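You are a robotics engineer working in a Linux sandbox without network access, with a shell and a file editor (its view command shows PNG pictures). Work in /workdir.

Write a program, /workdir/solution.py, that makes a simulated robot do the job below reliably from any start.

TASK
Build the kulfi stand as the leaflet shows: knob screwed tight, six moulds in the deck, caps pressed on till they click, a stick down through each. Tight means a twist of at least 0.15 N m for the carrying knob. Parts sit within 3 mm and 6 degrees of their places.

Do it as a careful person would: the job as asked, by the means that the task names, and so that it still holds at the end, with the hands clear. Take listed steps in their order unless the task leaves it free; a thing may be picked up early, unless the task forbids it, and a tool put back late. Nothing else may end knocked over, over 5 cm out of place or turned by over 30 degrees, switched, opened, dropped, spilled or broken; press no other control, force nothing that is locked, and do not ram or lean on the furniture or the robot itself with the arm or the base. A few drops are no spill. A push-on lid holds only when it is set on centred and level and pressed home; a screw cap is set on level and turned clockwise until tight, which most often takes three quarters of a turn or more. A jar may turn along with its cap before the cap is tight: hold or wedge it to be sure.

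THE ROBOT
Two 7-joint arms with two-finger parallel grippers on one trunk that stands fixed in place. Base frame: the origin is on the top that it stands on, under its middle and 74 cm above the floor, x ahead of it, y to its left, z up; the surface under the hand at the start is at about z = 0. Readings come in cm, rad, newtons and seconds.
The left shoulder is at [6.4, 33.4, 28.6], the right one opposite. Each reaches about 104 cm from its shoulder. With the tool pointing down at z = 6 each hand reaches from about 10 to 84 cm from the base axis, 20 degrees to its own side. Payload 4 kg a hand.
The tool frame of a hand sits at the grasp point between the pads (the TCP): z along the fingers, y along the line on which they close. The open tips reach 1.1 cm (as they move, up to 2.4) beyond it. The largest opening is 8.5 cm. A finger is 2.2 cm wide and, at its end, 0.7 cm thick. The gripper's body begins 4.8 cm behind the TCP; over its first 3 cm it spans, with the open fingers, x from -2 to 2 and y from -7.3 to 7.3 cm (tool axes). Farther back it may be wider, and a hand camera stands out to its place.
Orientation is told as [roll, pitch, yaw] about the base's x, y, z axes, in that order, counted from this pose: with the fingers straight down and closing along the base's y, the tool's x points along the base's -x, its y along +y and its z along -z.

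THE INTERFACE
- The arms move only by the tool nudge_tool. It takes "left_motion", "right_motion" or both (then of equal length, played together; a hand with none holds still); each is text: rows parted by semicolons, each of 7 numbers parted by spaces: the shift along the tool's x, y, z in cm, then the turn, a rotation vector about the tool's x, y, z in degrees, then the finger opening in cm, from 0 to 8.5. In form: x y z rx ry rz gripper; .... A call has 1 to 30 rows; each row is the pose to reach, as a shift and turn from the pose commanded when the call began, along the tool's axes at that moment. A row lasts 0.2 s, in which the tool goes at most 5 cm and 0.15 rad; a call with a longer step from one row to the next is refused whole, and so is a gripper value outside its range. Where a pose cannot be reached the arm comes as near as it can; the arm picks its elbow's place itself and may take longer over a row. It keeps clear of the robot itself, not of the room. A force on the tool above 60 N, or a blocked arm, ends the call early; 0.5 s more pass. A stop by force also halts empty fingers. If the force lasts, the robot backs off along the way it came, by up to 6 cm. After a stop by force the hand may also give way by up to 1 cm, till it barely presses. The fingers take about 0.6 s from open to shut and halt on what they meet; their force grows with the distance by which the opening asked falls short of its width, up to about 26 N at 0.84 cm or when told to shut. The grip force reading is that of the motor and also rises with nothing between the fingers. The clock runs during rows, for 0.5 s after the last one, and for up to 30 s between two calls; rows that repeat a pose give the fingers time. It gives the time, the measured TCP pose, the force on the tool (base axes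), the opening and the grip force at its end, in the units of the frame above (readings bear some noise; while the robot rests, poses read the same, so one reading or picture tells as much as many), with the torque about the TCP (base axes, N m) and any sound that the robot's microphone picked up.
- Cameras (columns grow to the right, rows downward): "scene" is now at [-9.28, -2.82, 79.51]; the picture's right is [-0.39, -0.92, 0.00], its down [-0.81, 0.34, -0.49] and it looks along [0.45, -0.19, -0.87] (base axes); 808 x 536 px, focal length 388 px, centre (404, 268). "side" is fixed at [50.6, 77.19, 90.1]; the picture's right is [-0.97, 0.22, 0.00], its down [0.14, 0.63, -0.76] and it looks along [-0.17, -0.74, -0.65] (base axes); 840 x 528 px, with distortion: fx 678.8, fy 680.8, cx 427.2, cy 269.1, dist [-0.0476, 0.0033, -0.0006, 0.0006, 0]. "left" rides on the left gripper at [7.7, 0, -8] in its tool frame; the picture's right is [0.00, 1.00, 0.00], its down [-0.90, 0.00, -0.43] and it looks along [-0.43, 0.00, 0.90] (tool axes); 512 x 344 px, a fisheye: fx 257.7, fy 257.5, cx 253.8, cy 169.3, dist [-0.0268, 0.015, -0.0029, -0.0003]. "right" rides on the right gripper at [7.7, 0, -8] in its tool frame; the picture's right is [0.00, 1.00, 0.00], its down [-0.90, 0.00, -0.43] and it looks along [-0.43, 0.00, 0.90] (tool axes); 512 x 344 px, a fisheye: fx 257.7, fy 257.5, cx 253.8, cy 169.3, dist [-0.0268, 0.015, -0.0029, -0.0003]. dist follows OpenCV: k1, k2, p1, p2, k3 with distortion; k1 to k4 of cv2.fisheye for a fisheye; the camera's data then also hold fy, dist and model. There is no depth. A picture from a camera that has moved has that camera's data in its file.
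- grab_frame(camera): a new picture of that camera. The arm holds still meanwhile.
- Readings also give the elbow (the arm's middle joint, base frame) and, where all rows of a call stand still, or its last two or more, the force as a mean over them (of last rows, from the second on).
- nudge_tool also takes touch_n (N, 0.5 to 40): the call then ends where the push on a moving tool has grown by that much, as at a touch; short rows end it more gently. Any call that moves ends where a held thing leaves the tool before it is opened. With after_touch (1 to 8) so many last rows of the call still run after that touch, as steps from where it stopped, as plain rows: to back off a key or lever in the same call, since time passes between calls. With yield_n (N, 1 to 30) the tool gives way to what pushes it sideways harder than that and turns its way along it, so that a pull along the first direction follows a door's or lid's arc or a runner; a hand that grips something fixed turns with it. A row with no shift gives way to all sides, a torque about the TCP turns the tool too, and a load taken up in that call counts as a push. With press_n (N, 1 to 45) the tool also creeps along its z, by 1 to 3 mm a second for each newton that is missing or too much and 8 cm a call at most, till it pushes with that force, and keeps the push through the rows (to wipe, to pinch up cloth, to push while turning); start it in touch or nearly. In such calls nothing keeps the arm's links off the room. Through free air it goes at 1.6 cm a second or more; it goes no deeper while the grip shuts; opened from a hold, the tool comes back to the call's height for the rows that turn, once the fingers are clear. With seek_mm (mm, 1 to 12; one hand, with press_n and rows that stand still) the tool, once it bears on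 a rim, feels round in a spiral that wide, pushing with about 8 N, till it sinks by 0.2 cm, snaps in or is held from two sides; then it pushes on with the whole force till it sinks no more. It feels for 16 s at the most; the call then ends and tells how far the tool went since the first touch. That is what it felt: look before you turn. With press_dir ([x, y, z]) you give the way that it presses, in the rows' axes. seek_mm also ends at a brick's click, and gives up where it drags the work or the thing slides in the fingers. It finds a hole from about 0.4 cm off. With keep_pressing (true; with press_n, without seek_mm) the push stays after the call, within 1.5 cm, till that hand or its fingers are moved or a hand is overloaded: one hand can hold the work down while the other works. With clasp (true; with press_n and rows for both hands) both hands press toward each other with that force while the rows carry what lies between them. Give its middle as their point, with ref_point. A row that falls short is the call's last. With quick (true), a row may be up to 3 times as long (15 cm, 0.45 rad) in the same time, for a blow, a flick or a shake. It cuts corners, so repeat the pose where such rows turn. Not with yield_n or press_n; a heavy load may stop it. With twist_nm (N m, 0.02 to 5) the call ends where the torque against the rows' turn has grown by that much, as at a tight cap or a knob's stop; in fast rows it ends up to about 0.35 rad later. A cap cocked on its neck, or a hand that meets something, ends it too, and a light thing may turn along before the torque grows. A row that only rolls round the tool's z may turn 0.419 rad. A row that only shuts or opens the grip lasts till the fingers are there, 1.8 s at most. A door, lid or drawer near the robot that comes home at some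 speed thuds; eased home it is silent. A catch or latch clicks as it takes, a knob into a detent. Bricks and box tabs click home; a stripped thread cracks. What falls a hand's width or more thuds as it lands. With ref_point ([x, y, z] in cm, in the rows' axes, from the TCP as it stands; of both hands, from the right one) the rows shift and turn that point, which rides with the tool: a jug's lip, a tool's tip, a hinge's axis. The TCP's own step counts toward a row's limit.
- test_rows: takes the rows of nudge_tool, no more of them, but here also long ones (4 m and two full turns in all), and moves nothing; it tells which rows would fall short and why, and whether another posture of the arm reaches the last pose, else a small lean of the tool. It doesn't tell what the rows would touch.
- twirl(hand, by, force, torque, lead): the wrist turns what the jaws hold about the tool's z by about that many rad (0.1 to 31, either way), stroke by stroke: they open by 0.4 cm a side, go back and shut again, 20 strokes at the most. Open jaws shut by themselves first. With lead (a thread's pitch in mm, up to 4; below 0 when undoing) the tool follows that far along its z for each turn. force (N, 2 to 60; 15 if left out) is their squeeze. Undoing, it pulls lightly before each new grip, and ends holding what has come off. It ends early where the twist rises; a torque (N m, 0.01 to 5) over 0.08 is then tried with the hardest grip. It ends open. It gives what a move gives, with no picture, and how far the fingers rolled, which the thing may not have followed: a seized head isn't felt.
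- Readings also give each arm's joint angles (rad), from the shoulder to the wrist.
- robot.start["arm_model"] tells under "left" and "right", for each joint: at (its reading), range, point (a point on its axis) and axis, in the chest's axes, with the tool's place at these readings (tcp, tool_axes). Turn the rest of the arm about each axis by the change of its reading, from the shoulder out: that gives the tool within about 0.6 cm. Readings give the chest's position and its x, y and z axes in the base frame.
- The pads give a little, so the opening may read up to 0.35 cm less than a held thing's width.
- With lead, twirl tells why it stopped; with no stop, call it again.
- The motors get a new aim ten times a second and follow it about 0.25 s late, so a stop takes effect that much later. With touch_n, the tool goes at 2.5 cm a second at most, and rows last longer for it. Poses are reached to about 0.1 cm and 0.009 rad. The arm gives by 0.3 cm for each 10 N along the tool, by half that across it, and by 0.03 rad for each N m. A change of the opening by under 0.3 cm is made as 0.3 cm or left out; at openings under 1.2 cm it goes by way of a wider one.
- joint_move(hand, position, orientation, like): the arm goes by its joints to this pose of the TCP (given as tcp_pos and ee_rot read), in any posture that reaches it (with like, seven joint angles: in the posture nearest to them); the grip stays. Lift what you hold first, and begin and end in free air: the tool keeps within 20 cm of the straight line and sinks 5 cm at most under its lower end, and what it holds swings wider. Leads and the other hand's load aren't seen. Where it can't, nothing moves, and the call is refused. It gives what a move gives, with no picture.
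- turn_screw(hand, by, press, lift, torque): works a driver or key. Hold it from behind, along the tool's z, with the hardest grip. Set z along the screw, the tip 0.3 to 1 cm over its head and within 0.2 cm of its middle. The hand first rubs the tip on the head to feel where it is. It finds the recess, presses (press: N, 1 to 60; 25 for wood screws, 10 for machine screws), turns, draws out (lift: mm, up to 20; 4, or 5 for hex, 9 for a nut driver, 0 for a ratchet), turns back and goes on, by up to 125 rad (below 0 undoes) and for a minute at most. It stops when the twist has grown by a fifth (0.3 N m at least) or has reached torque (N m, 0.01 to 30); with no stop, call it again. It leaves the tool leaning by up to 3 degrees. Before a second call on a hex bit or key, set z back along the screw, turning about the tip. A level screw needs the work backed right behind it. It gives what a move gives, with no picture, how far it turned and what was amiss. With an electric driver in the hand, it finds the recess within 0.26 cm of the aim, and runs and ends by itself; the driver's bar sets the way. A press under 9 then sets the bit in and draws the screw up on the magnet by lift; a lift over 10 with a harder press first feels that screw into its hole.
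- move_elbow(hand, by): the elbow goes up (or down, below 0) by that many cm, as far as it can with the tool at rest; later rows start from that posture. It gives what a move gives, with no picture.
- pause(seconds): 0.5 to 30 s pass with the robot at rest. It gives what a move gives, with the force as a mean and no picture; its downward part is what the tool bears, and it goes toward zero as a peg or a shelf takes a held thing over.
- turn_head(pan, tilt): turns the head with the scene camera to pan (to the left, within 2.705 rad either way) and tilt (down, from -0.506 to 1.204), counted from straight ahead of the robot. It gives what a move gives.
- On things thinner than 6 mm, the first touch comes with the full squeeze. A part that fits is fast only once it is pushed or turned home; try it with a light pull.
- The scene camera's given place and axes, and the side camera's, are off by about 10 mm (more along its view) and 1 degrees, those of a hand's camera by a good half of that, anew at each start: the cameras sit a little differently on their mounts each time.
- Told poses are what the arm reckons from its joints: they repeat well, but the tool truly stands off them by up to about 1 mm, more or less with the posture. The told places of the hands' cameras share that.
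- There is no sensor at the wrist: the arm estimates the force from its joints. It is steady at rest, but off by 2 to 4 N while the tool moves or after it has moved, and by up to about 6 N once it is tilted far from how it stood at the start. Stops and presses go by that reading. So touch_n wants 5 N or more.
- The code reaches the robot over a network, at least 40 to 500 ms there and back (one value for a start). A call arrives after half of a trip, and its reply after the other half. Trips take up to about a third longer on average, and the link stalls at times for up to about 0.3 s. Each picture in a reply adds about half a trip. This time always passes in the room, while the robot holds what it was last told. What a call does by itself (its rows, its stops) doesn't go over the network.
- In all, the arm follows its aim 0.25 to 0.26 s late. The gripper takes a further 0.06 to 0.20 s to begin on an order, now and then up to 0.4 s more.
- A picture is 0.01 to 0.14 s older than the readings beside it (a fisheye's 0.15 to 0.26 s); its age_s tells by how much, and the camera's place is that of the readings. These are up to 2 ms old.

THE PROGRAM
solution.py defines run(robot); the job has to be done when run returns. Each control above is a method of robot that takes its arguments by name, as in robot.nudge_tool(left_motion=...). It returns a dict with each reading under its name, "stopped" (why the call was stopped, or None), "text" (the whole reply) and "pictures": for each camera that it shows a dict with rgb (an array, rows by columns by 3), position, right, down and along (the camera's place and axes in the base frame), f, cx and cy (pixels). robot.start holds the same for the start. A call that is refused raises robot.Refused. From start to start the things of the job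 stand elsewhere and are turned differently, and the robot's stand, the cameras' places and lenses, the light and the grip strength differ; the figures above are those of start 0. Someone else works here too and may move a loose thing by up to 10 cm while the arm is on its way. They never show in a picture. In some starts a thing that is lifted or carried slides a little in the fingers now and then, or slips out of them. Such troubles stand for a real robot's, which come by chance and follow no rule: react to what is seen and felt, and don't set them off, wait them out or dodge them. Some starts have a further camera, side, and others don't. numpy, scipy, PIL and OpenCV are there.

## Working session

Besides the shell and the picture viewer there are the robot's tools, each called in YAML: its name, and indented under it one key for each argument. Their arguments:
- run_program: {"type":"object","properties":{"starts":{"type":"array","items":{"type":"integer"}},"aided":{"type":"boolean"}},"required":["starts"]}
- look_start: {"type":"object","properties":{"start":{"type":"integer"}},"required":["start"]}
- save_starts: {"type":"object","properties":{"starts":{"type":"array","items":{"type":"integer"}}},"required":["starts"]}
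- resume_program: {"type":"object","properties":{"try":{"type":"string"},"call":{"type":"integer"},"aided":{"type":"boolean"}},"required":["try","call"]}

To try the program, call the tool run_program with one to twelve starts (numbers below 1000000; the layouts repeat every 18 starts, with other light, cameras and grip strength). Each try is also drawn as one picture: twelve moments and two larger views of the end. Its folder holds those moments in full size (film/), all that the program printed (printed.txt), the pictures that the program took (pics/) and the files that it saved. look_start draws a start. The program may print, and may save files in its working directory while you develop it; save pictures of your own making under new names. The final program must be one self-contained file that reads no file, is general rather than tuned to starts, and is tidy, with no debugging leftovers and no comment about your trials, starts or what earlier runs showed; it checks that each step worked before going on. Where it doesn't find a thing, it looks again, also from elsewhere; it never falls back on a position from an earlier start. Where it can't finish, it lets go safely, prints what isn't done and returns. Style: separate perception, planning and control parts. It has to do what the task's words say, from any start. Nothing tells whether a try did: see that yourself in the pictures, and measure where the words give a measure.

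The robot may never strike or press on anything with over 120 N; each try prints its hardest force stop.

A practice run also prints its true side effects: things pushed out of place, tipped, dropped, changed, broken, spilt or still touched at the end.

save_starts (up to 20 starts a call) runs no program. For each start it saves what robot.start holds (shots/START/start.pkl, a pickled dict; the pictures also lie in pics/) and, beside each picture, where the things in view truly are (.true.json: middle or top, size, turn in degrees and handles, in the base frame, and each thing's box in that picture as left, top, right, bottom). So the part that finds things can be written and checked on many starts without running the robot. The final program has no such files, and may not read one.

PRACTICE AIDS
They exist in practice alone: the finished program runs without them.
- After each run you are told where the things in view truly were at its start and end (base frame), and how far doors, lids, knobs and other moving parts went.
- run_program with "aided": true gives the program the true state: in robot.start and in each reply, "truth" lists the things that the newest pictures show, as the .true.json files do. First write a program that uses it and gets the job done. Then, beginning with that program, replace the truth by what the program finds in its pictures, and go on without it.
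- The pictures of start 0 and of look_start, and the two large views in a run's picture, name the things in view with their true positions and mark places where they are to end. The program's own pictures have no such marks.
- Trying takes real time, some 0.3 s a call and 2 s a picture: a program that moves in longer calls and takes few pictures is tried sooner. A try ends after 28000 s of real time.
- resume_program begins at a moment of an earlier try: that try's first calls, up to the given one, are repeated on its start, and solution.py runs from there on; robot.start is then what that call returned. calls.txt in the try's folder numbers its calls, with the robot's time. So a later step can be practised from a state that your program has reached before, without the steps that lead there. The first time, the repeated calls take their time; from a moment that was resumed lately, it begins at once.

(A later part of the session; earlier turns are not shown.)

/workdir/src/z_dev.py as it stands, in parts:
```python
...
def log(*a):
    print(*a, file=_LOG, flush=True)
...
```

View /workdir/runs/012_start1/film.png

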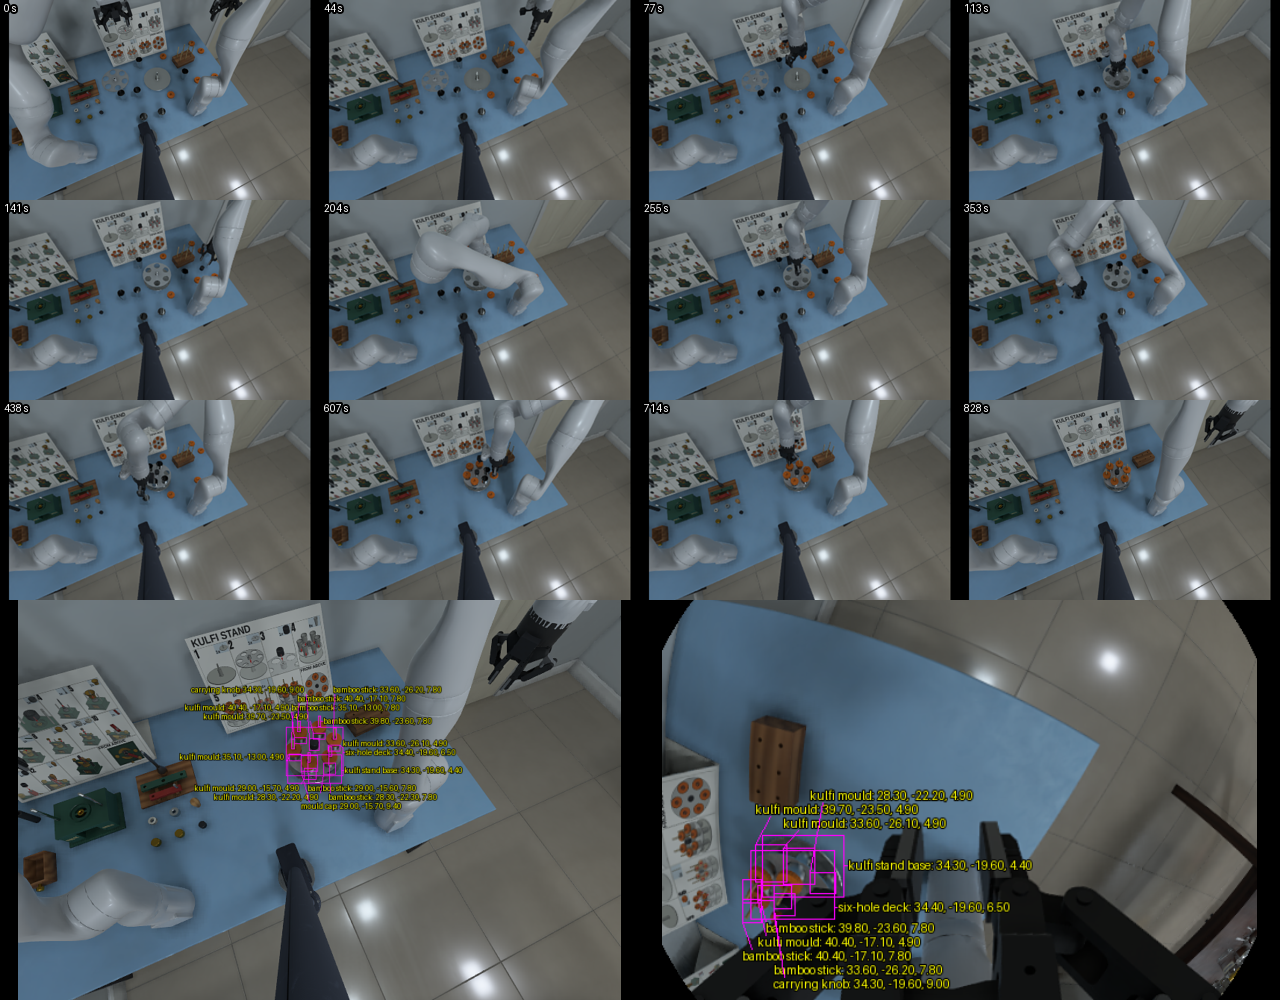

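```bash
cd /workdir && cat > lg.sh <<'EOF'
#!/bin/bash
# lg.sh dir from to [width]
awk -v a=$2 -v b=$3 '/^[0-9]+ /{n=$1} n>=a && n<=b' runs/$1/log.txt | sed 's/stopped in row \([0-9]*\) ([a-z]* hand): the force on the tool changed by as much as was asked; the commanded/touch r\1/; s/>travel>follow//; s/fit_//; s/\.0,/,/g; s/\.0\]/]/g; s/, /,/g; s/seen_in //; s/{.touch_n.: /{t/' | grep -v "PIC\|every row" | uniq | cut -c1-${4:-200}
EOF
chmod +x lg.sh; for s in 1 2 8; do echo == $s; grep -n "screw" runs/012_start$s/log.txt | tail -3 | cut -c1-330; grep -A1 "knob>let_go>release" runs/012_start$s/log.txt | cut -c1-200; done; echo; ./lg.sh 012_start2 178 190 260
```

```text
== 1
189:159 287s fit_knob>screw>go>follow r [34.73, -19.86, 10.64] F [0.0, 0.0, -1.0] Mz 0.10 w 4.84 q3 -1.6 q7 0.9    T  base [34.4, -19.6] z0.0 y-102.0 t0;  deck [34.4, -19.6] z5.4 y-126.0 t0;  knob [34.4, -19.6] z7.6 y-115.0 t0
190:160 288s fit_knob>screw>seize>grip r [34.75, -19.81, 10.65] F [0.0, 3.0, -1.0] Mz 0.23 w 3.0 q3 -1.6 q7 0.9    T  base [34.3, -19.6] z0.0 y-102.0 t0;  deck [34.4, -19.6] z5.4 y-126.0 t0;  knob [34.3, -19.6] z7.6 y-115.0 t0
191:161 290s fit_knob>screw>roll r [34.67, -19.84, 10.6] F [-0.0, 1.0, -1.0] Mz 0.21 w 2.92 q3 -1.6 q7 0.7 {'twist_nm': 0.3} STOP stopped in row 3 (right hand): the torque grew by the amount asked; the commanded pose is now the me  T  base [34.3, -19.6] z0.0 y-102.0 t0;  deck [34.4, -19.6] z5.4 y-126.0 t0;  knob [34.3, -19.6] z7
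162 291s fit_knob>let_go>release>grip r [34.67, -19.85, 10.6] F [0.0, 0.0, -1.0] Mz 0.33 w 4.84 q3 -1.6 q7 0.7    T  base [34.3, -19.6] z0.0 y-102.0 t0;  deck [34.4, -19.6] z5.4 y-126.0 t0;  knob [34.
163 292s fit_knob>let_go>rise r [34.67, -19.88, 16.62] F [-2.0, -1.0, -1.0] Mz 0.20 w 4.84 q3 -1.7 q7 0.8    T  base [34.3, -19.6] z0.0 y-102.0 t0;  deck [34.4, -19.6] z5.4 y-126.0 t0;  knob [34.3, -1
== 2
168:138 267s fit_knob>screw>go>follow l [42.04, 0.99, 10.81] F [2.0, -0.0, -0.0] Mz -0.01 w 4.84 q3 1.5 q7 -1.3    T  base [42.0, 1.0] z0.0 y0.0 t0;  deck [42.1, 1.0] z5.4 y65.0 t0;  knob [42.0, 1.0] z7.6 y-147.0 t0
169:139 269s fit_knob>screw>seize>grip l [42.04, 1.0, 10.81] F [0.0, -1.0, 2.0] Mz -0.08 w 2.96 q3 1.5 q7 -1.3    T  base [42.0, 1.0] z0.0 y0.0 t0;  deck [42.1, 1.0] z5.4 y65.0 t0;  knob [42.0, 1.0] z7.6 y-147.0 t0
170:140 270s fit_knob>screw>roll l [42.04, 0.99, 10.81] F [0.0, 2.0, 0.0] Mz -0.30 w 2.89 q3 1.4 q7 -1.2 {'twist_nm': 0.3} STOP stopped in row 3 (left hand): the torque grew by the amount asked; the commanded pose is now the mea  T  base [42.0, 1.0] z0.0 y0.0 t0;  deck [42.1, 1.0] z5.4 y65.0 t0;  knob [42.0, 1.0] z7.6 y-150.0 t0
141 271s fit_knob>let_go>release>grip l [42.04, 0.99, 10.8] F [1.0, 0.0, 0.0] Mz -0.06 w 4.84 q3 1.4 q7 -1.2    T  base [42.0, 1.0] z0.0 y0.0 t0;  deck [42.1, 1.0] z5.4 y65.0 t0;  knob [42.0, 1.0] z7.
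142 272s fit_knob>let_go>rise l [41.99, 1.01, 16.82] F [1.0, 1.0, -0.0] Mz -0.03 w 4.84 q3 1.5 q7 -1.2    T  base [42.0, 1.0] z0.0 y0.0 t0;  deck [42.1, 1.0] z5.4 y65.0 t0;  knob [42.0, 1.0] z7.6 y-14
== 8
193:157 272s fit_knob>screw>go>follow r [36.67, -28.92, 10.71] F [1.0, -1.0, 0.0] Mz -0.08 w 4.85 q3 -1.8 q7 0.8    T  base [36.6, -28.9] z0.0 y-96.0 t0;  deck [36.6, -29.0] z5.4 y-141.0 t0;  knob [36.6, -28.9] z7.6 y-66.0 t0
194:158 274s fit_knob>screw>seize>grip r [36.65, -28.92, 10.71] F [-1.0, -1.0, 0.0] Mz -0.16 w 2.96 q3 -1.8 q7 0.8    T  base [36.6, -28.9] z0.0 y-96.0 t0;  deck [36.6, -29.0] z5.4 y-141.0 t0;  knob [36.6, -28.9] z7.6 y-66.0 t0
195:159 275s fit_knob>screw>roll r [36.68, -29.02, 10.72] F [1.0, 0.0, -1.0] Mz -0.22 w 2.89 q3 -1.8 q7 0.7 {'twist_nm': 0.3} STOP stopped in row 3 (right hand): the torque grew by the amount asked; the commanded pose is now the me  T  base [36.6, -28.9] z0.0 y-96.0 t0;  deck [36.6, -29.0] z5.4 y-141.0 t0;  knob [36.6, -28.9] z7
160 276s fit_knob>let_go>release>grip r [36.68, -29.02, 10.72] F [1.0, 1.0, -1.0] Mz 0.03 w 4.85 q3 -1.8 q7 0.7    T  base [36.6, -28.9] z0.0 y-96.0 t0;  deck [36.6, -29.0] z5.4 y-141.0 t0;  knob [36.
161 277s fit_knob>let_go>rise r [36.63, -29.0, 16.74] F [1.0, 1.0, -2.0] Mz -0.17 w 4.85 q3 -1.9 q7 0.7    T  base [36.6, -28.9] z0.0 y-96.0 t0;  deck [36.6, -29.0] z5.4 y-141.0 t0;  knob [36.6, -28.9

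   # mould at [47.5,4.9] z0.60: [47.47,4.89] yaw -1.563 g -0.06 sup 0.97 seen 1.00
   # transfer mould [25.62,14.74] cost 2.3 left twist 0.0 lean -0.00 stop None
180 328s mould>fetch>pick>follow l [25.63,14.77,20.72] F [0,-1,-0] Mz 0.01 w 6.03 q3 1.6 q7 0.4    T mould [25.5,14.7] z0.0 y85.0 t0
   # mould at [25.62,14.74] z0.00: [25.55,14.73] yaw -0.000 g -0.05 sup 1.00 seen 1.00
182 329s mould>fetch>pick>go>follow l [25.55,14.72,12.73] F [1,0,-0] Mz -0.03 w 6.03 q3 1.2 q7 0.7    T mould [25.5,14.7] z0.0 y85.0 t0
   # mould at [25.55,14.73] z0.00: [25.58,14.7] yaw -0.000 g -0.05 sup 1.00 seen 1.00
184 330s mould>fetch>pick>go>follow l [25.6,14.66,11.23] F [1,-1,-0] Mz 0.05 w 6.03 q3 1.1 q7 0.7    T mould [25.5,14.7] z0.0 y85.0 t0
185 333s mould>fetch>pick>lower l [25.61,14.7,8.65] F [2,0,0] Mz -0.02 w 6.03 q3 1.0 q7 0.8 {t6.0}   T mould [25.5,14.7] z0.0 y85.0 t0
186 334s mould>fetch>pick>seize>grip l [25.6,14.63,8.67] F [2,0,-0] Mz 0.03 w 4.32 q3 1.0 q7 0.9    T mould [25.5,14.7] z0.0 y85.0 t0
187 336s mould>fetch>pick>rise l [25.61,14.67,11.69] F [2,1,-1] Mz -0.01 w 4.32 q3 1.2 q7 0.7    T mould [25.8,15] z0.9 y92.0 t6
188 336s mould>insert>sight>look_from l [25.63,14.67,11.68] F [2,1,-1] Mz -0.01 w 1.87 q3 1.2 q7 0.7  STOP stopped in row 1 (left hand): the held thing left the tool; the commanded pose is now the measured o  T mould [26.3,15.4] z0.0 y96.0 t1
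!! trying again: the mould has slipped out of the fingers
189 337s rise l [25.67,14.71,16.63] F [1,0,-0] Mz -0.03 w 0.0 q3 1.4 q7 0.5    T mould [26.3,15.4] z0.0 y96.0 t0
!! Stopped: the mould has slipped out of the fingers. Not done: mould 3,mould 4,mould 5,mould 6,cap 1,cap 2,cap 3,cap 4,cap 5,cap 6,stick 1,stick 2,stick 3,stick 4,stick 5,stick 6.
190 340s park l [33.56,44.72,34.97] F [2,0,-0] Mz 0.12 w 0.0 q3 2.1 q7 0.2   
```

```bash
cd /workdir && n=$(grep -m1 "knob>let_go>release" runs/012_start8/log.txt | cut -d' ' -f1); ./lg.sh 012_start8 $n $((n+42)) 230
```

```text
160 276s knob>let_go>release>grip r [36.68,-29.02,10.72] F [1,1,-1] Mz 0.03 w 4.85 q3 -1.8 q7 0.7    T  base [36.6,-28.9] z0.0 y-96.0 t0;  deck [36.6,-29] z5.4 y-141.0 t0;  knob [36.6,-28.9] z7.6 y-69.0 t0
161 277s knob>let_go>rise r [36.63,-29,16.74] F [1,1,-2] Mz -0.17 w 4.85 q3 -1.9 q7 0.7    T  base [36.6,-28.9] z0.0 y-96.0 t0;  deck [36.6,-29] z5.4 y-141.0 t0;  knob [36.6,-28.9] z7.6 y-69.0 t0
162 280s knob>inspect>look_from r [36.91,-29.02,18.93] F [1,0,-2] Mz -0.01 w 4.85 q3 -1.8 q7 -0.1    T  base [36.6,-28.9] z0.0 y-96.0 t0;  deck [36.6,-29] z5.4 y-141.0 t0;  knob [36.6,-28.9] z7.6 y-69.0 t0
   # deck at [36.85,-29.06] z5.40: [36.58,-29] yaw 0.159 g -0.04 sup 0.84 seen 0.95
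   # transfer mould [38.82,-12.41] cost 0.3 right twist 0.0 lean 0.00 stop None
165 283s mould>fetch>pick>follow r [38.8,-12.35,20.71] F [0,0,1] Mz 0.05 w 6.03 q3 -1.4 q7 -0.8    T mould [38.9,-12.3] z0.0 y81.0 t0
   # mould at [38.82,-12.41] z0.00: [38.87,-12.34] yaw 0.000 g -0.12 sup 1.00 seen 1.00
167 284s mould>fetch>pick>go>follow r [38.82,-12.33,12.68] F [1,2,0] Mz 0.11 w 6.03 q3 -1.3 q7 -0.9    T mould [38.9,-12.3] z0.0 y81.0 t0
   # mould at [38.87,-12.34] z0.00: [38.89,-12.31] yaw 0.000 g -0.10 sup 0.90 seen 1.00
169 285s mould>fetch>pick>go>follow r [38.85,-12.31,11.25] F [0,1,1] Mz 0.13 w 6.03 q3 -1.3 q7 -0.9    T mould [38.9,-12.3] z0.0 y81.0 t0
170 288s mould>fetch>pick>lower r [38.87,-12.34,8.63] F [2,1,1] Mz 0.11 w 6.03 q3 -1.2 q7 -1.0 {t6.0}   T mould [38.9,-12.3] z0.0 y81.0 t0
171 289s mould>fetch>pick>seize>grip r [38.89,-12.32,8.67] F [1,1,2] Mz 0.10 w 4.29 q3 -1.2 q7 -1.0    T mould [38.9,-12.3] z0.0 y81.0 t0
172 290s mould>fetch>pick>rise r [38.87,-12.33,11.67] F [1,0,-1] Mz -0.02 w 4.29 q3 -1.3 q7 -0.9    T mould [38.9,-12.3] z3.0 y81.0 t0
173 293s mould>insert>sight>look_from r [38.14,-28.69,21.74] F [-0,1,-0] Mz -0.03 w 4.29 q3 -1.6 q7 -0.8    T  deck [36.6,-29] z5.4 y-141.0 t0; mould [38.1,-28.7] z13.1 y56.0 t0;  knob [36.6,-28.9] z7.6 y-69.0 t0
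   # mould at [38.15,-28.71] z13.07: [38.1,-28.73] yaw -0.428 g -0.07 sup 0.95 seen 0.61
   # look offset [-0.04,0.02,8.67]
   # deck at [36.58,-29] z5.40: [36.59,-29] yaw 0.157 g -0.04 sup 0.88 seen 0.74
175 294s mould>insert>sight r [43.06,-28,21.74] F [0,1,-1] Mz 0.07 w 4.29 q3 -1.5 q7 -0.8    T mould [43,-28] z13.0 y56.0 t1
176 296s mould>insert>go>follow r [43.17,-27.96,15.1] F [1,1,0] Mz 0.18 w 4.29 q3 -1.4 q7 -0.9    T mould [43.1,-27.9] z6.4 y56.0 t1
177 301s mould>insert>lower r [43.27,-27.96,9.28] F [2,1,2] Mz 0.04 w 4.29 q3 -1.2 q7 -1.0 {t6.0} STOP touch r22  T mould [43.2,-28] z0.6 y56.0 t1
178 302s mould>let_go>release>grip r [43.27,-27.96,9.28] F [2,1,2] Mz 0.04 w 5.99 q3 -1.2 q7 -1.0    T mould [43.2,-27.9] z0.6 y56.0 t0
179 303s mould>let_go>rise r [43.19,-27.99,15.31] F [2,1,-1] Mz 0.02 w 5.99 q3 -1.4 q7 -0.9    T mould [43.2,-27.9] z0.6 y56.0 t0
   # mould at [43.09,-27.97] z0.60: [43.18,-27.87] yaw -0.429 g -0.09 sup 0.99 seen 1.00
   # transfer mould [31.18,-12.7] cost 0.3 right twist 0.0 lean 0.00 stop None
182 306s mould>fetch>pick>follow r [31.09,-12.71,20.63] F [2,-0,-0] Mz -0.06 w 5.99 q3 -1.6 q7 -0.9    T mould [31.2,-12.6] z0.0 y130.0 t0
   # mould at [31.18,-12.7] z0.00: [31.2,-12.63] yaw -0.000 g -0.12 sup 1.00 seen 1.00
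184 307s mould>fetch>pick>go>follow r [31.2,-12.61,12.69] F [1,0,-1] Mz 0.06 w 5.99 q3 -1.4 q7 -1.0    T mould [31.2,-12.6] z0.0 y130.0 t0
   # mould at [31.2,-12.63] z0.00: [31.18,-12.66] yaw -0.000 g -0.08 sup 0.93 seen 1.00
186 308s mould>fetch>pick>go>follow r [31.13,-12.66,11.22] F [1,1,1] Mz 0.01 w 5.99 q3 -1.3 q7 -1.0    T mould [31.2,-12.6] z0.0 y130.0 t0
187 311s mould>fetch>pick>lower r [31.15,-12.6,8.65] F [1,1,0] Mz 0.02 w 5.96 q3 -1.3 q7 -1.1 {t6.0}   T mould [31.2,-12.6] z0.0 y130.0 t0
188 313s mould>fetch>pick>seize>grip r [31.15,-12.6,8.66] F [1,1,1] Mz 0.02 w 4.37 q3 -1.3 q7 -1.1    T mould [31.2,-12.6] z0.0 y130.0 t0
189 314s mould>fetch>pick>rise r [31.15,-12.63,11.73] F [1,0,-0] Mz -0.12 w 4.37 q3 -1.3 q7 -1.0    T mould [31.1,-12.6] z2.5 y131.0 t1
190 317s mould>insert>sight>look_from r [39.62,-27.97,21.7] F [2,2,-1] Mz 0.06 w 4.37 q3 -1.9 q7 0.4    T mould [39.5,-27.9] z12.5 y-171.0 t1
   # mould at [39.58,-27.92] z13.04: NOT [39.56,-27.48] yaw 1.019 g -0.11 sup 0.56 seen 0.60
   # look offset [0.01,0,8.66]
   # deck at [36.59,-29] z5.40: [36.56,-28.99] yaw 0.158 g -0.03 sup 0.80 seen 0.73
192 318s mould>insert>sight r [38.88,-22.84,21.76] F [1,1,-0] Mz 0.27 w 4.37 q3 -1.8 q7 0.3    T mould [38.8,-22.8] z12.6 y-171.0 t1
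193 320s mould>insert>go>follow r [38.91,-22.88,15.1] F [-0,1,-0] Mz -0.03 w 4.37 q3 -1.7 q7 0.2    T mould [38.9,-22.9] z5.9 y-171.0 t1
194 324s mould>insert>lower r [38.99,-22.88,9.8] F [2,-0,4] Mz -0.04 w 4.37 q3 -1.6 q7 0.1 {t6.0} STOP touch r20  T mould [38.9,-22.8] z0.6 y-171.0 t1
195 326s mould>insert>lower r [39,-22.88,9.8] F [2,-0,2] Mz 0.02 w 4.37 q3 -1.6 q7 0.1 {t8.0} STOP touch r3   T mould [38.9,-22.8] z0.6 y-171.0 t1
196 327s mould>insert>rise r [38.97,-22.88,15.06] F [2,2,-1] Mz 0.04 w 4.37 q3 -1.7 q7 0.2    T mould [38.9,-22.9] z5.9 y-171.0 t1
197 328s mould>insert>go>follow r [39.22,-22.86,15.02] F [0,0,-0] Mz 0.07 w 4.37 q3 -1.7 q7 0.2    T mould [39.2,-22.8] z5.8 y-171.0 t1
198 332s mould>insert>lower r [39.19,-22.85,9.79] F [0,1,1] Mz 0.13 w 4.37 q3 -1.6 q7 0.2 {t6.0} STOP touch r20  T mould [39.1,-22.8] z0.6 y-171.0 t1
199 334s mould>insert>lower r [39.19,-22.86,9.79] F [0,1,1] Mz 0.08 w 4.37 q3 -1.6 q7 0.2 {t8.0} STOP touch r3   T mould [39.1,-22.9] z0.6 y-171.0 t1
200 335s mould>insert>rise r [39.24,-22.9,15.07] F [1,0,-1] Mz 0.02 w 4.37 q3 -1.7 q7 0.2    T mould [39.2,-22.9] z5.9 y-171.0 t1
201 336s mould>insert>go>follow r [38.53,-22.92,15.03] F [2,1,1] Mz -0.01 w 4.37 q3 -1.7 q7 0.2    T mould [38.5,-22.9] z5.8 y-171.0 t1
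202 340s mould>insert>lower r [38.76,-22.94,10.19] F [4,-0,-0] Mz 0.08 w 4.37 q3 -1.6 q7 0.1 {t6.0} STOP touch r19  T mould [38.7,-22.9] z1.0 y-171.0 t0
```

```bash
cd /workdir && grep "screw>roll" runs/012_start1/log.txt | sed 's/T  base.*knob/knob/; s/fit_knob>screw>//; s/stopped in row/r/; s/(right hand): the torque grew by the amount asked; the commanded pose is now the me//' | cut -c1-170; n=$(grep -m1 "fit_cap" runs/012_start1/log.txt | cut -d' ' -f1); ./lg.sh 012_start1 $((n+9)) $((n+22)) 210;  n=$(grep -m1 "fit_stick" runs/012_start1/log.txt | cut -d' ' -f1); ./lg.sh 012_start1 $n $((n+18)) 170
```

```text
106 171s roll r [34.75, -19.79, 11.34] F [-4.0, -0.0, -0.0] Mz 0.36 w 2.92 q3 1.6 q7 -1.0 {'twist_nm': 0.3}   knob [34.8, -19.7] z8.3 y37.0 t0
108 176s roll r [35.0, -19.83, 11.33] F [-1.0, -1.0, -2.0] Mz 0.17 w 4.84 q3 -1.5 q7 1.0    knob [34.8, -19.7] z8.3 y37.0 t0
111 182s roll r [34.82, -19.77, 11.23] F [-3.0, -2.0, -1.0] Mz 0.06 w 2.96 q3 1.6 q7 -1.1 {'twist_nm': 0.3}   knob [34.8, -19.9] z8.2 y145.0 t0
113 187s roll r [34.95, -19.82, 11.24] F [-1.0, -2.0, -0.0] Mz 0.17 w 4.76 q3 -1.5 q7 1.0    knob [34.8, -19.9] z8.2 y145.0 t0
116 192s roll r [34.8, -19.7, 11.13] F [-6.0, -0.0, 0.0] Mz 0.21 w 2.96 q3 1.6 q7 -1.0 {'twist_nm': 0.3}   knob [34.8, -19.7] z8.1 y-108.0 t0
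118 198s roll r [34.89, -19.8, 11.14] F [-0.0, -2.0, -0.0] Mz 0.15 w 4.8 q3 -1.5 q7 1.0    knob [34.8, -19.7] z8.1 y-108.0 t0
121 204s roll r [34.65, -19.74, 11.09] F [-6.0, -1.0, 0.0] Mz 0.03 w 2.92 q3 1.6 q7 -1.0 {'twist_nm': 0.3}   knob [34.6, -19.8] z8.0 y1.0 t0
123 209s roll r [34.86, -19.85, 11.07] F [-1.0, -1.0, 0.0] Mz 0.09 w 4.84 q3 -1.5 q7 1.0    knob [34.6, -19.8] z8.0 y0.0 t0
126 217s roll r [34.78, -19.75, 10.96] F [-1.0, 2.0, -1.0] Mz 0.01 w 3.0 q3 1.6 q7 -1.0 {'twist_nm': 0.3}   knob [34.8, -19.8] z7.9 y108.0 t0
128 223s roll r [34.68, -19.73, 10.96] F [-0.0, -0.0, 0.0] Mz 0.22 w 4.8 q3 -1.5 q7 1.0    knob [34.8, -19.8] z7.9 y108.0 t0
131 229s roll r [34.62, -19.73, 10.87] F [-6.0, -2.0, -1.0] Mz -0.02 w 2.92 q3 1.6 q7 -1.0 {'twist_nm': 0.3}   knob [34.6, -19.7] z7.8 y-145.0 t0
133 235s roll r [34.8, -19.87, 10.91] F [-0.0, 0.0, -1.0] Mz 0.14 w 4.84 q3 -1.5 q7 1.0    knob [34.6, -19.7] z7.8 y-145.0 t0
136 240s roll r [34.7, -19.75, 10.74] F [-2.0, -2.0, -0.0] Mz 0.22 w 2.96 q3 1.6 q7 -1.0 {'twist_nm': 0.3}   knob [34.7, -19.9] z7.7 y-36.0 t0
138 245s roll r [34.89, -19.87, 10.84] F [-1.0, -0.0, -0.0] Mz 0.14 w 4.8 q3 -1.5 q7 1.0    knob [34.7, -19.9] z7.7 y-35.0 t0
141 255s roll r [34.69, -19.9, 10.7] F [-1.0, -3.0, 0.0] Mz 0.12 w 2.96 q3 -0.4 q7 -2.5 {'twist_nm': 0.3}   knob [34.7, -19.9] z7.7 y72.0 t0
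143 260s roll r [34.69, -19.8, 10.72] F [-0.0, -2.0, -1.0] Mz -0.05 w 4.8 q3 -1.6 q7 0.9    knob [34.7, -19.9] z7.7 y72.0 t0
146 270s roll r [34.6, -19.8, 10.62] F [-4.0, 2.0, -1.0] Mz 0.13 w 2.89 q3 -0.9 q7 -1.7 {'twist_nm': 0.3} STOP r 24 (right hand): the torque grew by the amount asked; the
148 275s roll r [34.74, -19.86, 10.62] F [0.0, -1.0, -0.0] Mz -0.02 w 4.84 q3 -1.6 q7 0.9    knob [34.6, -19.8] z7.6 y-110.0 t0
151 278s roll r [34.7, -19.9, 10.63] F [-3.0, -0.0, -0.0] Mz 0.00 w 2.92 q3 -1.6 q7 0.8 {'twist_nm': 0.3} STOP r 3   knob [34.5, -19.8] z7.6 y-112.0 t0
153 281s roll r [34.81, -19.96, 10.64] F [-1.0, -1.0, -1.0] Mz 0.28 w 4.84 q3 -1.6 q7 0.9    knob [34.5, -19.8] z7.6 y-112.0 t0
156 284s roll r [34.73, -19.86, 10.61] F [-2.0, 1.0, 0.0] Mz 0.14 w 2.89 q3 -1.6 q7 0.8 {'twist_nm': 0.3} STOP r 3   knob [34.4, -19.6] z7.6 y-115.0 t0
158 286s roll r [34.69, -19.97, 10.63] F [-1.0, 0.0, -1.0] Mz 0.11 w 4.84 q3 -1.6 q7 0.9    knob [34.4, -19.6] z7.6 y-115.0 t0
161 290s roll r [34.67, -19.84, 10.6] F [-0.0, 1.0, -1.0] Mz 0.21 w 2.92 q3 -1.6 q7 0.7 {'twist_nm': 0.3} STOP r 3   knob [34.3, -19.6] z7.6 y-115.0 t0
290 476s cap>insert>sight>look_from r [36.37,-27.53,16.68] F [-1,-2,1] Mz 0.21 w 1.6 q3 -1.5 q7 -0.3   
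   # cap at [36.33,-27.58] z13.14: [36.32,-27.67] yaw 1.335 g -0.03 sup 0.98 seen 0.60
   # look offset [-0.13,0.05,3.54]
   # mould at [39.65,-23.63] z0.60: [39.68,-23.61] yaw -0.576 g -0.02 sup 1.00 seen 1.00
292 478s cap>insert>sight r [39.65,-23.59,16.64] F [-2,-1,-0] Mz 0.13 w 1.6 q3 -1.4 q7 -0.3    T mould [39.7,-23.5] z0.6 y132.0 t0
293 479s cap>insert>go>follow r [39.75,-23.49,13.24] F [0,-0,0] Mz 0.31 w 1.6 q3 -1.3 q7 -0.3    T mould [39.7,-23.5] z0.6 y132.0 t0
294 481s cap>insert>lower r [39.75,-23.44,12.04] F [-0,0,2] Mz 0.30 w 1.6 q3 -1.3 q7 -0.4 {t6.0} STOP touch r7   T mould [39.7,-23.5] z0.6 y132.0 t0
295 483s cap>press r [39.85,-23.39,11.87] F [-3,-2,25] Mz 0.30 w 1.6 q3 -1.3 q7 -0.4 {'press_n': 24}  heard: snap  T mould [39.8,-23.5] z0.6 y132.0 t1
296 484s cap>press r [39.8,-23.4,11.88] F [0,1,4] Mz 0.22 w 1.6 q3 -1.3 q7 -0.4    T mould [39.7,-23.5] z0.6 y132.0 t0
297 485s cap>press r [39.8,-23.45,11.88] F [-1,2,3] Mz 0.21 w 1.6 q3 -1.3 q7 -0.4    T mould [39.7,-23.5] z0.6 y132.0 t0
298 486s cap>let_go>release>grip r [39.76,-23.43,11.76] F [-1,0,-0] Mz 0.15 w 3.6 q3 -1.3 q7 -0.4    T mould [39.7,-23.5] z0.6 y132.0 t0
299 488s cap>let_go>rise r [39.72,-23.43,17.83] F [-1,1,0] Mz 0.07 w 3.6 q3 -1.4 q7 -0.3    T mould [39.7,-23.5] z0.6 y132.0 t0
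   # cap at [39.76,-23.55] z8.30: [39.61,-23.65] yaw 1.335 g -0.05 sup 0.86 seen 1.00
   # transfer cap [20.83,-57.26] cost 0.9 right twist 0.0 lean 0.00 stop None
302 492s cap>fetch>pick>follow r [20.94,-57.34,15.5] F [-1,-1,0] Mz 0.11 w 3.6 q3 -1.3 q7 -0.7   
   # cap at [20.83,-57.26] z0.00: [20.86,-57.21] yaw 0.000 g -0.09 sup 0.99 seen 1.00
434 667s stick>fetch>pick>follow r [39.47,-39.15,25.78] F [-1,1,-0] Mz 0.03 w 2.41 q3 -1.1 q7 -0.1    T stick [39.4,-38.8] z0.6 y96.0 t0
   # block at [41.87,-43.34] z0.00: [41.65,-43.16] yaw 0.101 g 0.03 sup 0.95 seen 1.00
436 669s stick>fetch>pick>go>follow r [39.22,-38.82,17.75] F [-0,-2,0] Mz 0.02 w 2.41 q3 -1.0 q7 -0.3    T stick [39.4,-38.8] z0.6 y96.0 t0
   # block at [41.65,-43.16] z0.00: [41.61,-43.13] yaw 0.101 g 0.03 sup 0.78 seen 1.00
438 670s stick>fetch>pick>go>follow r [39.18,-38.86,16.27] F [-0,-1,-0] Mz 0.02 w 2.41 q3 -1.0 q7 -0.3    T stick [39.4,-38.8] z0.6 y96.0 t0
439 672s stick>fetch>pick>lower r [39.23,-38.85,13.87] F [0,-1,0] Mz 0.19 w 2.41 q3 -0.9 q7 -0.3 {t6.0}   T stick [39.4,-38.8] z0.6 y96.0 t0
440 674s stick>fetch>pick>seize>grip r [39.22,-38.84,13.86] F [-0,-1,0] Mz 0.20 w 0.6 q3 -0.9 q7 -0.3    T stick [39.4,-38.8] z0.6 y96.0 t0
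441 675s stick>fetch>pick>rise r [39.2,-38.88,20.29] F [-0,-2,-1] Mz 0.16 w 0.6 q3 -1.0 q7 -0.2    T stick [39.3,-38.9] z7.1 y96.0 t0
442 677s stick>insert>sight>look_from r [35.15,-25.94,26.27] F [-0,-1,-1] Mz 0.09 w 0.6 q3 -1.3 q7 -0.0    T mould [33.6,-26.1] z0.6 y129.0 t0; stick [35.3,-25.9] z13.0 y
   # look offset [-0.08,0,13.26]
   # cap at [39.61,-23.65] z8.30: [39.71,-23.62] yaw 1.335 g -0.04 sup 1.00 seen 1.00
444 679s stick>insert>sight r [39.77,-23.56,26.32] F [-0,-1,-1] Mz 0.15 w 0.6 q3 -1.2 q7 -0.2    T stick [39.9,-23.5] z13.1 y122.0 t0; mould [39.7,-23.5] z0.6 y132.0 t0
445 680s stick>insert>go>follow r [39.7,-23.59,24.24] F [0,-1,1] Mz 0.13 w 0.6 q3 -1.1 q7 -0.2    T stick [39.8,-23.5] z11.0 y122.0 t0; mould [39.7,-23.5] z0.6 y132.0 t0
446 686s stick>insert>lower r [39.79,-23.55,14.24] F [-1,0,0] Mz 0.22 w 0.6 q3 -1.0 q7 -0.4 {t6.0} STOP touch r28  T stick [39.9,-23.5] z1.0 y122.0 t1; mould [39.8,-23.5]
447 687s stick>let_go>release>grip r [39.78,-23.59,14.24] F [-0,1,1] Mz 0.18 w 2.41 q3 -1.0 q7 -0.4    T stick [39.8,-23.6] z1.0 y122.0 t0; mould [39.7,-23.5] z0.6 y132.0
448 689s stick>let_go>rise r [39.74,-23.54,20.22] F [-0,0,-1] Mz 0.10 w 2.41 q3 -1.1 q7 -0.3    T stick [39.8,-23.6] z1.0 y122.0 t0; mould [39.7,-23.5] z0.6 y132.0 t0
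   # transfer stick [43.15,-38.45] cost 0.8 right twist -1.4 lean 0.00 stop None
450 693s stick>fetch>pick>follow r [43.15,-38.5,25.83] F [-1,0,-0] Mz 0.22 w 2.41 q3 -0.6 q7 -1.6    T stick [43.3,-38.4] z0.6 y96.0 t0
   # block at [41.61,-43.13] z0.00: [41.76,-43.12] yaw 0.102 g 0.06 sup 0.98 seen 1.00
```

```bash
cd /workdir && grep -A1 "cap>insert>lower\|press" runs/012_start1/log.txt | grep "lower\|press_n" | sed 's/stopped in row \([0-9]*\).*commanded//; s/q3.*{/{/; s/T .*//' | cut -c1-150; grep "NOT\|find_again\|!!" runs/012_start*/log.txt | cut -c9-150 | head -50; grep "seize" runs/012_start1/log.txt | awk '{print $3,$15}' | sort | uniq -c
```

```text
294 481s fit_cap>insert>lower r [39.75, -23.44, 12.04] F [-0.0, 0.0, 2.0] Mz 0.30 w 1.6 {'touch_n': 6.0} STOP    
295 483s fit_cap>press r [39.85, -23.39, 11.87] F [-3.0, -2.0, 25.0] Mz 0.30 w 1.6 {'press_n': 24}  heard: snap  
315 511s fit_cap>insert>lower r [40.42, -16.98, 12.08] F [-1.0, -0.0, 1.0] Mz 0.27 w 1.52 {'touch_n': 6.0} STOP    
316 513s fit_cap>press r [40.51, -16.88, 11.85] F [-3.0, -1.0, 24.0] Mz 0.33 w 1.48 {'press_n': 24}  heard: snap  
337 541s fit_cap>insert>lower r [35.07, -13.11, 12.04] F [-1.0, 0.0, 1.0] Mz 0.17 w 1.52 {'touch_n': 6.0} STOP    
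338 543s fit_cap>press r [35.18, -13.05, 11.86] F [-3.0, -4.0, 25.0] Mz 0.21 w 1.52 {'press_n': 24}  heard: snap  
359 568s fit_cap>insert>lower r [29.03, -15.64, 12.09] F [-2.0, -1.0, 0.0] Mz -0.08 w 1.6 {'touch_n': 6.0} STOP    
360 570s fit_cap>press r [29.09, -15.55, 11.88] F [-2.0, -0.0, 24.0] Mz 0.02 w 1.6 {'press_n': 24}  heard: snap  
393 613s fit_cap>insert>lower r [28.37, -22.16, 12.07] F [-1.0, -1.0, 2.0] Mz -0.04 w 1.52 {'touch_n': 6.0} STOP    
394 615s fit_cap>press r [28.42, -22.11, 11.85] F [-2.0, -0.0, 23.0] Mz 0.00 w 1.52 {'press_n': 24}  heard: snap  
426 658s fit_cap>insert>lower r [33.71, -26.09, 12.04] F [-2.0, -1.0, 1.0] Mz 0.17 w 1.48 {'touch_n': 6.0} STOP    
427 660s fit_cap>press r [33.8, -26.13, 11.86] F [-2.0, -2.0, 24.0] Mz 0.21 w 1.48 {'press_n': 24}  heard: snap  
_start1/log.txt:   # seen_in knob at [12.41, -42.76] z0.00: NOT [12.4, -42.74] yaw -0.000 g -0.21 sup 0.68 seen 1.00
_start1/log.txt:   # find_again knob False [12.41, -42.76]
_start1/log.txt:   # seen_in deck at [34.98, -19.86] z5.40: NOT [35.06, -19.81] yaw -0.405 g -0.12 sup 0.27 seen 0.94
_start1/log.txt:   # find_again deck True [34.39, -19.65]
_start1/log.txt:   # seen_in cap at [37.81, -21.45] z12.93: NOT [37.77, -21.63] yaw 2.049 g -0.03 sup 0.68 seen 0.57
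_start1/log.txt:!! The kulfi stand is built.
_start2/log.txt:   # seen_in deck at [41.64, 33.42] z0.00: NOT [41.61, 33.56] yaw 0.059 g -0.03 sup 0.15 seen 0.80
_start2/log.txt:   # find_again deck False [41.64, 33.42]
_start2/log.txt:   # seen_in deck at [41.64, 33.42] z0.00: NOT [41.6, 33.73] yaw 0.037 g -0.08 sup 0.23 seen 1.00
_start2/log.txt:   # find_again deck True [33.75, 30.9]
_start2/log.txt:   # seen_in deck at [42.12, 0.92] z5.40: NOT [42.12, 0.94] yaw -0.580 g 0.01 sup 0.53 seen 0.94
_start2/log.txt:   # find_again deck True [42.14, 0.95]
_start2/log.txt:!! trying again: the mould has slipped out of the fingers
_start2/log.txt:!! Stopped: the mould has slipped out of the fingers. Not done: mould 3, mould 4, mould 5, mould 6, cap 1, cap 2, cap 3, cap 4
_start8/log.txt:   # seen_in knob at [55.74, -59.34] z0.00: NOT [55.76, -59.33] yaw 0.000 g -0.08 sup 0.69 seen 1.00
_start8/log.txt:   # find_again knob False [55.74, -59.34]
_start8/log.txt:   # seen_in knob at [55.71, -59.31] z0.00: NOT [55.8, -59.35] yaw 0.000 g -0.06 sup 0.71 seen 1.00
_start8/log.txt:   # find_again knob False [55.71, -59.31]
_start8/log.txt:   # seen_in knob at [55.74, -59.32] z0.00: NOT [55.73, -59.33] yaw 0.000 g -0.09 sup 0.69 seen 1.00
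_start8/log.txt:   # find_again knob False [55.74, -59.32]
_start8/log.txt:   # seen_in mould at [39.58, -27.92] z13.04: NOT [39.56, -27.48] yaw 1.019 g -0.11 sup 0.56 seen 0.60
_start8/log.txt:!! trying again: the mould didn't go in
_start8/log.txt:   # seen_in mould at [39.53, -27.81] z13.13: NOT [39.56, -27.8] yaw 1.023 g -0.35 sup 0.56 seen 0.75
_start8/log.txt:   # seen_in mould at [38.84, -22.84] z0.60: NOT [39.12, -22.87] yaw 1.016 g -0.14 sup 0.33 seen 1.00
_start8/log.txt:   # find_again mould False [38.84, -22.84]
_start8/log.txt:   # seen_in mould at [38.84, -22.84] z0.60: NOT [39.17, -22.84] yaw 1.016 g -0.06 sup 0.21 seen 1.00
_start8/log.txt:   # find_again mould True [43.91, -27.49]
_start8/log.txt:!! trying again: the mould isn't in its place
_start8/log.txt:!! trying again: the mould didn't go in
_start8/log.txt:   # seen_in mould at [37.32, -18.02] z13.02: NOT [37.45, -18.06] yaw -2.354 g 0.28 sup 0.69 seen 0.50
_start8/log.txt:!! trying again: the mould didn't go in
_start8/log.txt:   # seen_in mould at [37.25, -18.03] z13.04: NOT [37.35, -18.16] yaw -2.359 g 0.23 sup 0.57 seen 0.51
_start8/log.txt:!! trying again: the mould didn't go in
_start8/log.txt:   # seen_in mould at [37.39, -18.02] z13.07: NOT [37.46, -18.15] yaw -2.359 g 0.22 sup 0.58 seen 0.53
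_start8/log.txt:!! trying again: the mould didn't go in
_start8/log.txt:   # seen_in mould at [37.38, -17.93] z13.09: NOT [37.49, -18.12] yaw -2.352 g 0.20 sup 0.62 seen 0.51
_start8/log.txt:!! trying again: the mould didn't go in
_start8/log.txt:   # seen_in mould at [37.33, -18.04] z13.09: NOT [37.4, -18.19] yaw -2.353 g 0.19 sup 0.63 seen 0.53
_start8/log.txt:!! trying again: the mould didn't go in
_start8/log.txt:!! Stopped: it failed again and again. Not done: mould 2, mould 3, mould 4, mould 5, mould 6, cap 1, cap 2, cap 3, cap 4, cap 
      1 fit_cap>fetch>pick>seize>grip 1.48
      5 fit_cap>fetch>pick>seize>grip 1.52
      2 fit_cap>fetch>pick>seize>grip 1.6
      1 fit_deck>fetch>pick>seize>grip 2.37
      1 fit_knob>fetch>pick>seize>grip 2.92
      1 fit_knob>fetch>pick>seize>grip 2.96
      3 fit_knob>screw>seize>grip 2.92
      4 fit_knob>screw>seize>grip 2.96
      4 fit_knob>screw>seize>grip 3.0
      1 fit_mould>fetch>pick>seize>grip 4.24
      2 fit_mould>fetch>pick>seize>grip 4.28
      2 fit_mould>fetch>pick>seize>grip 4.32
      2 fit_mould>fetch>pick>seize>grip 4.36
      1 fit_stick>fetch>pick>seize>grip 0.56
      5 fit_stick>fetch>pick>seize>grip 0.6
```

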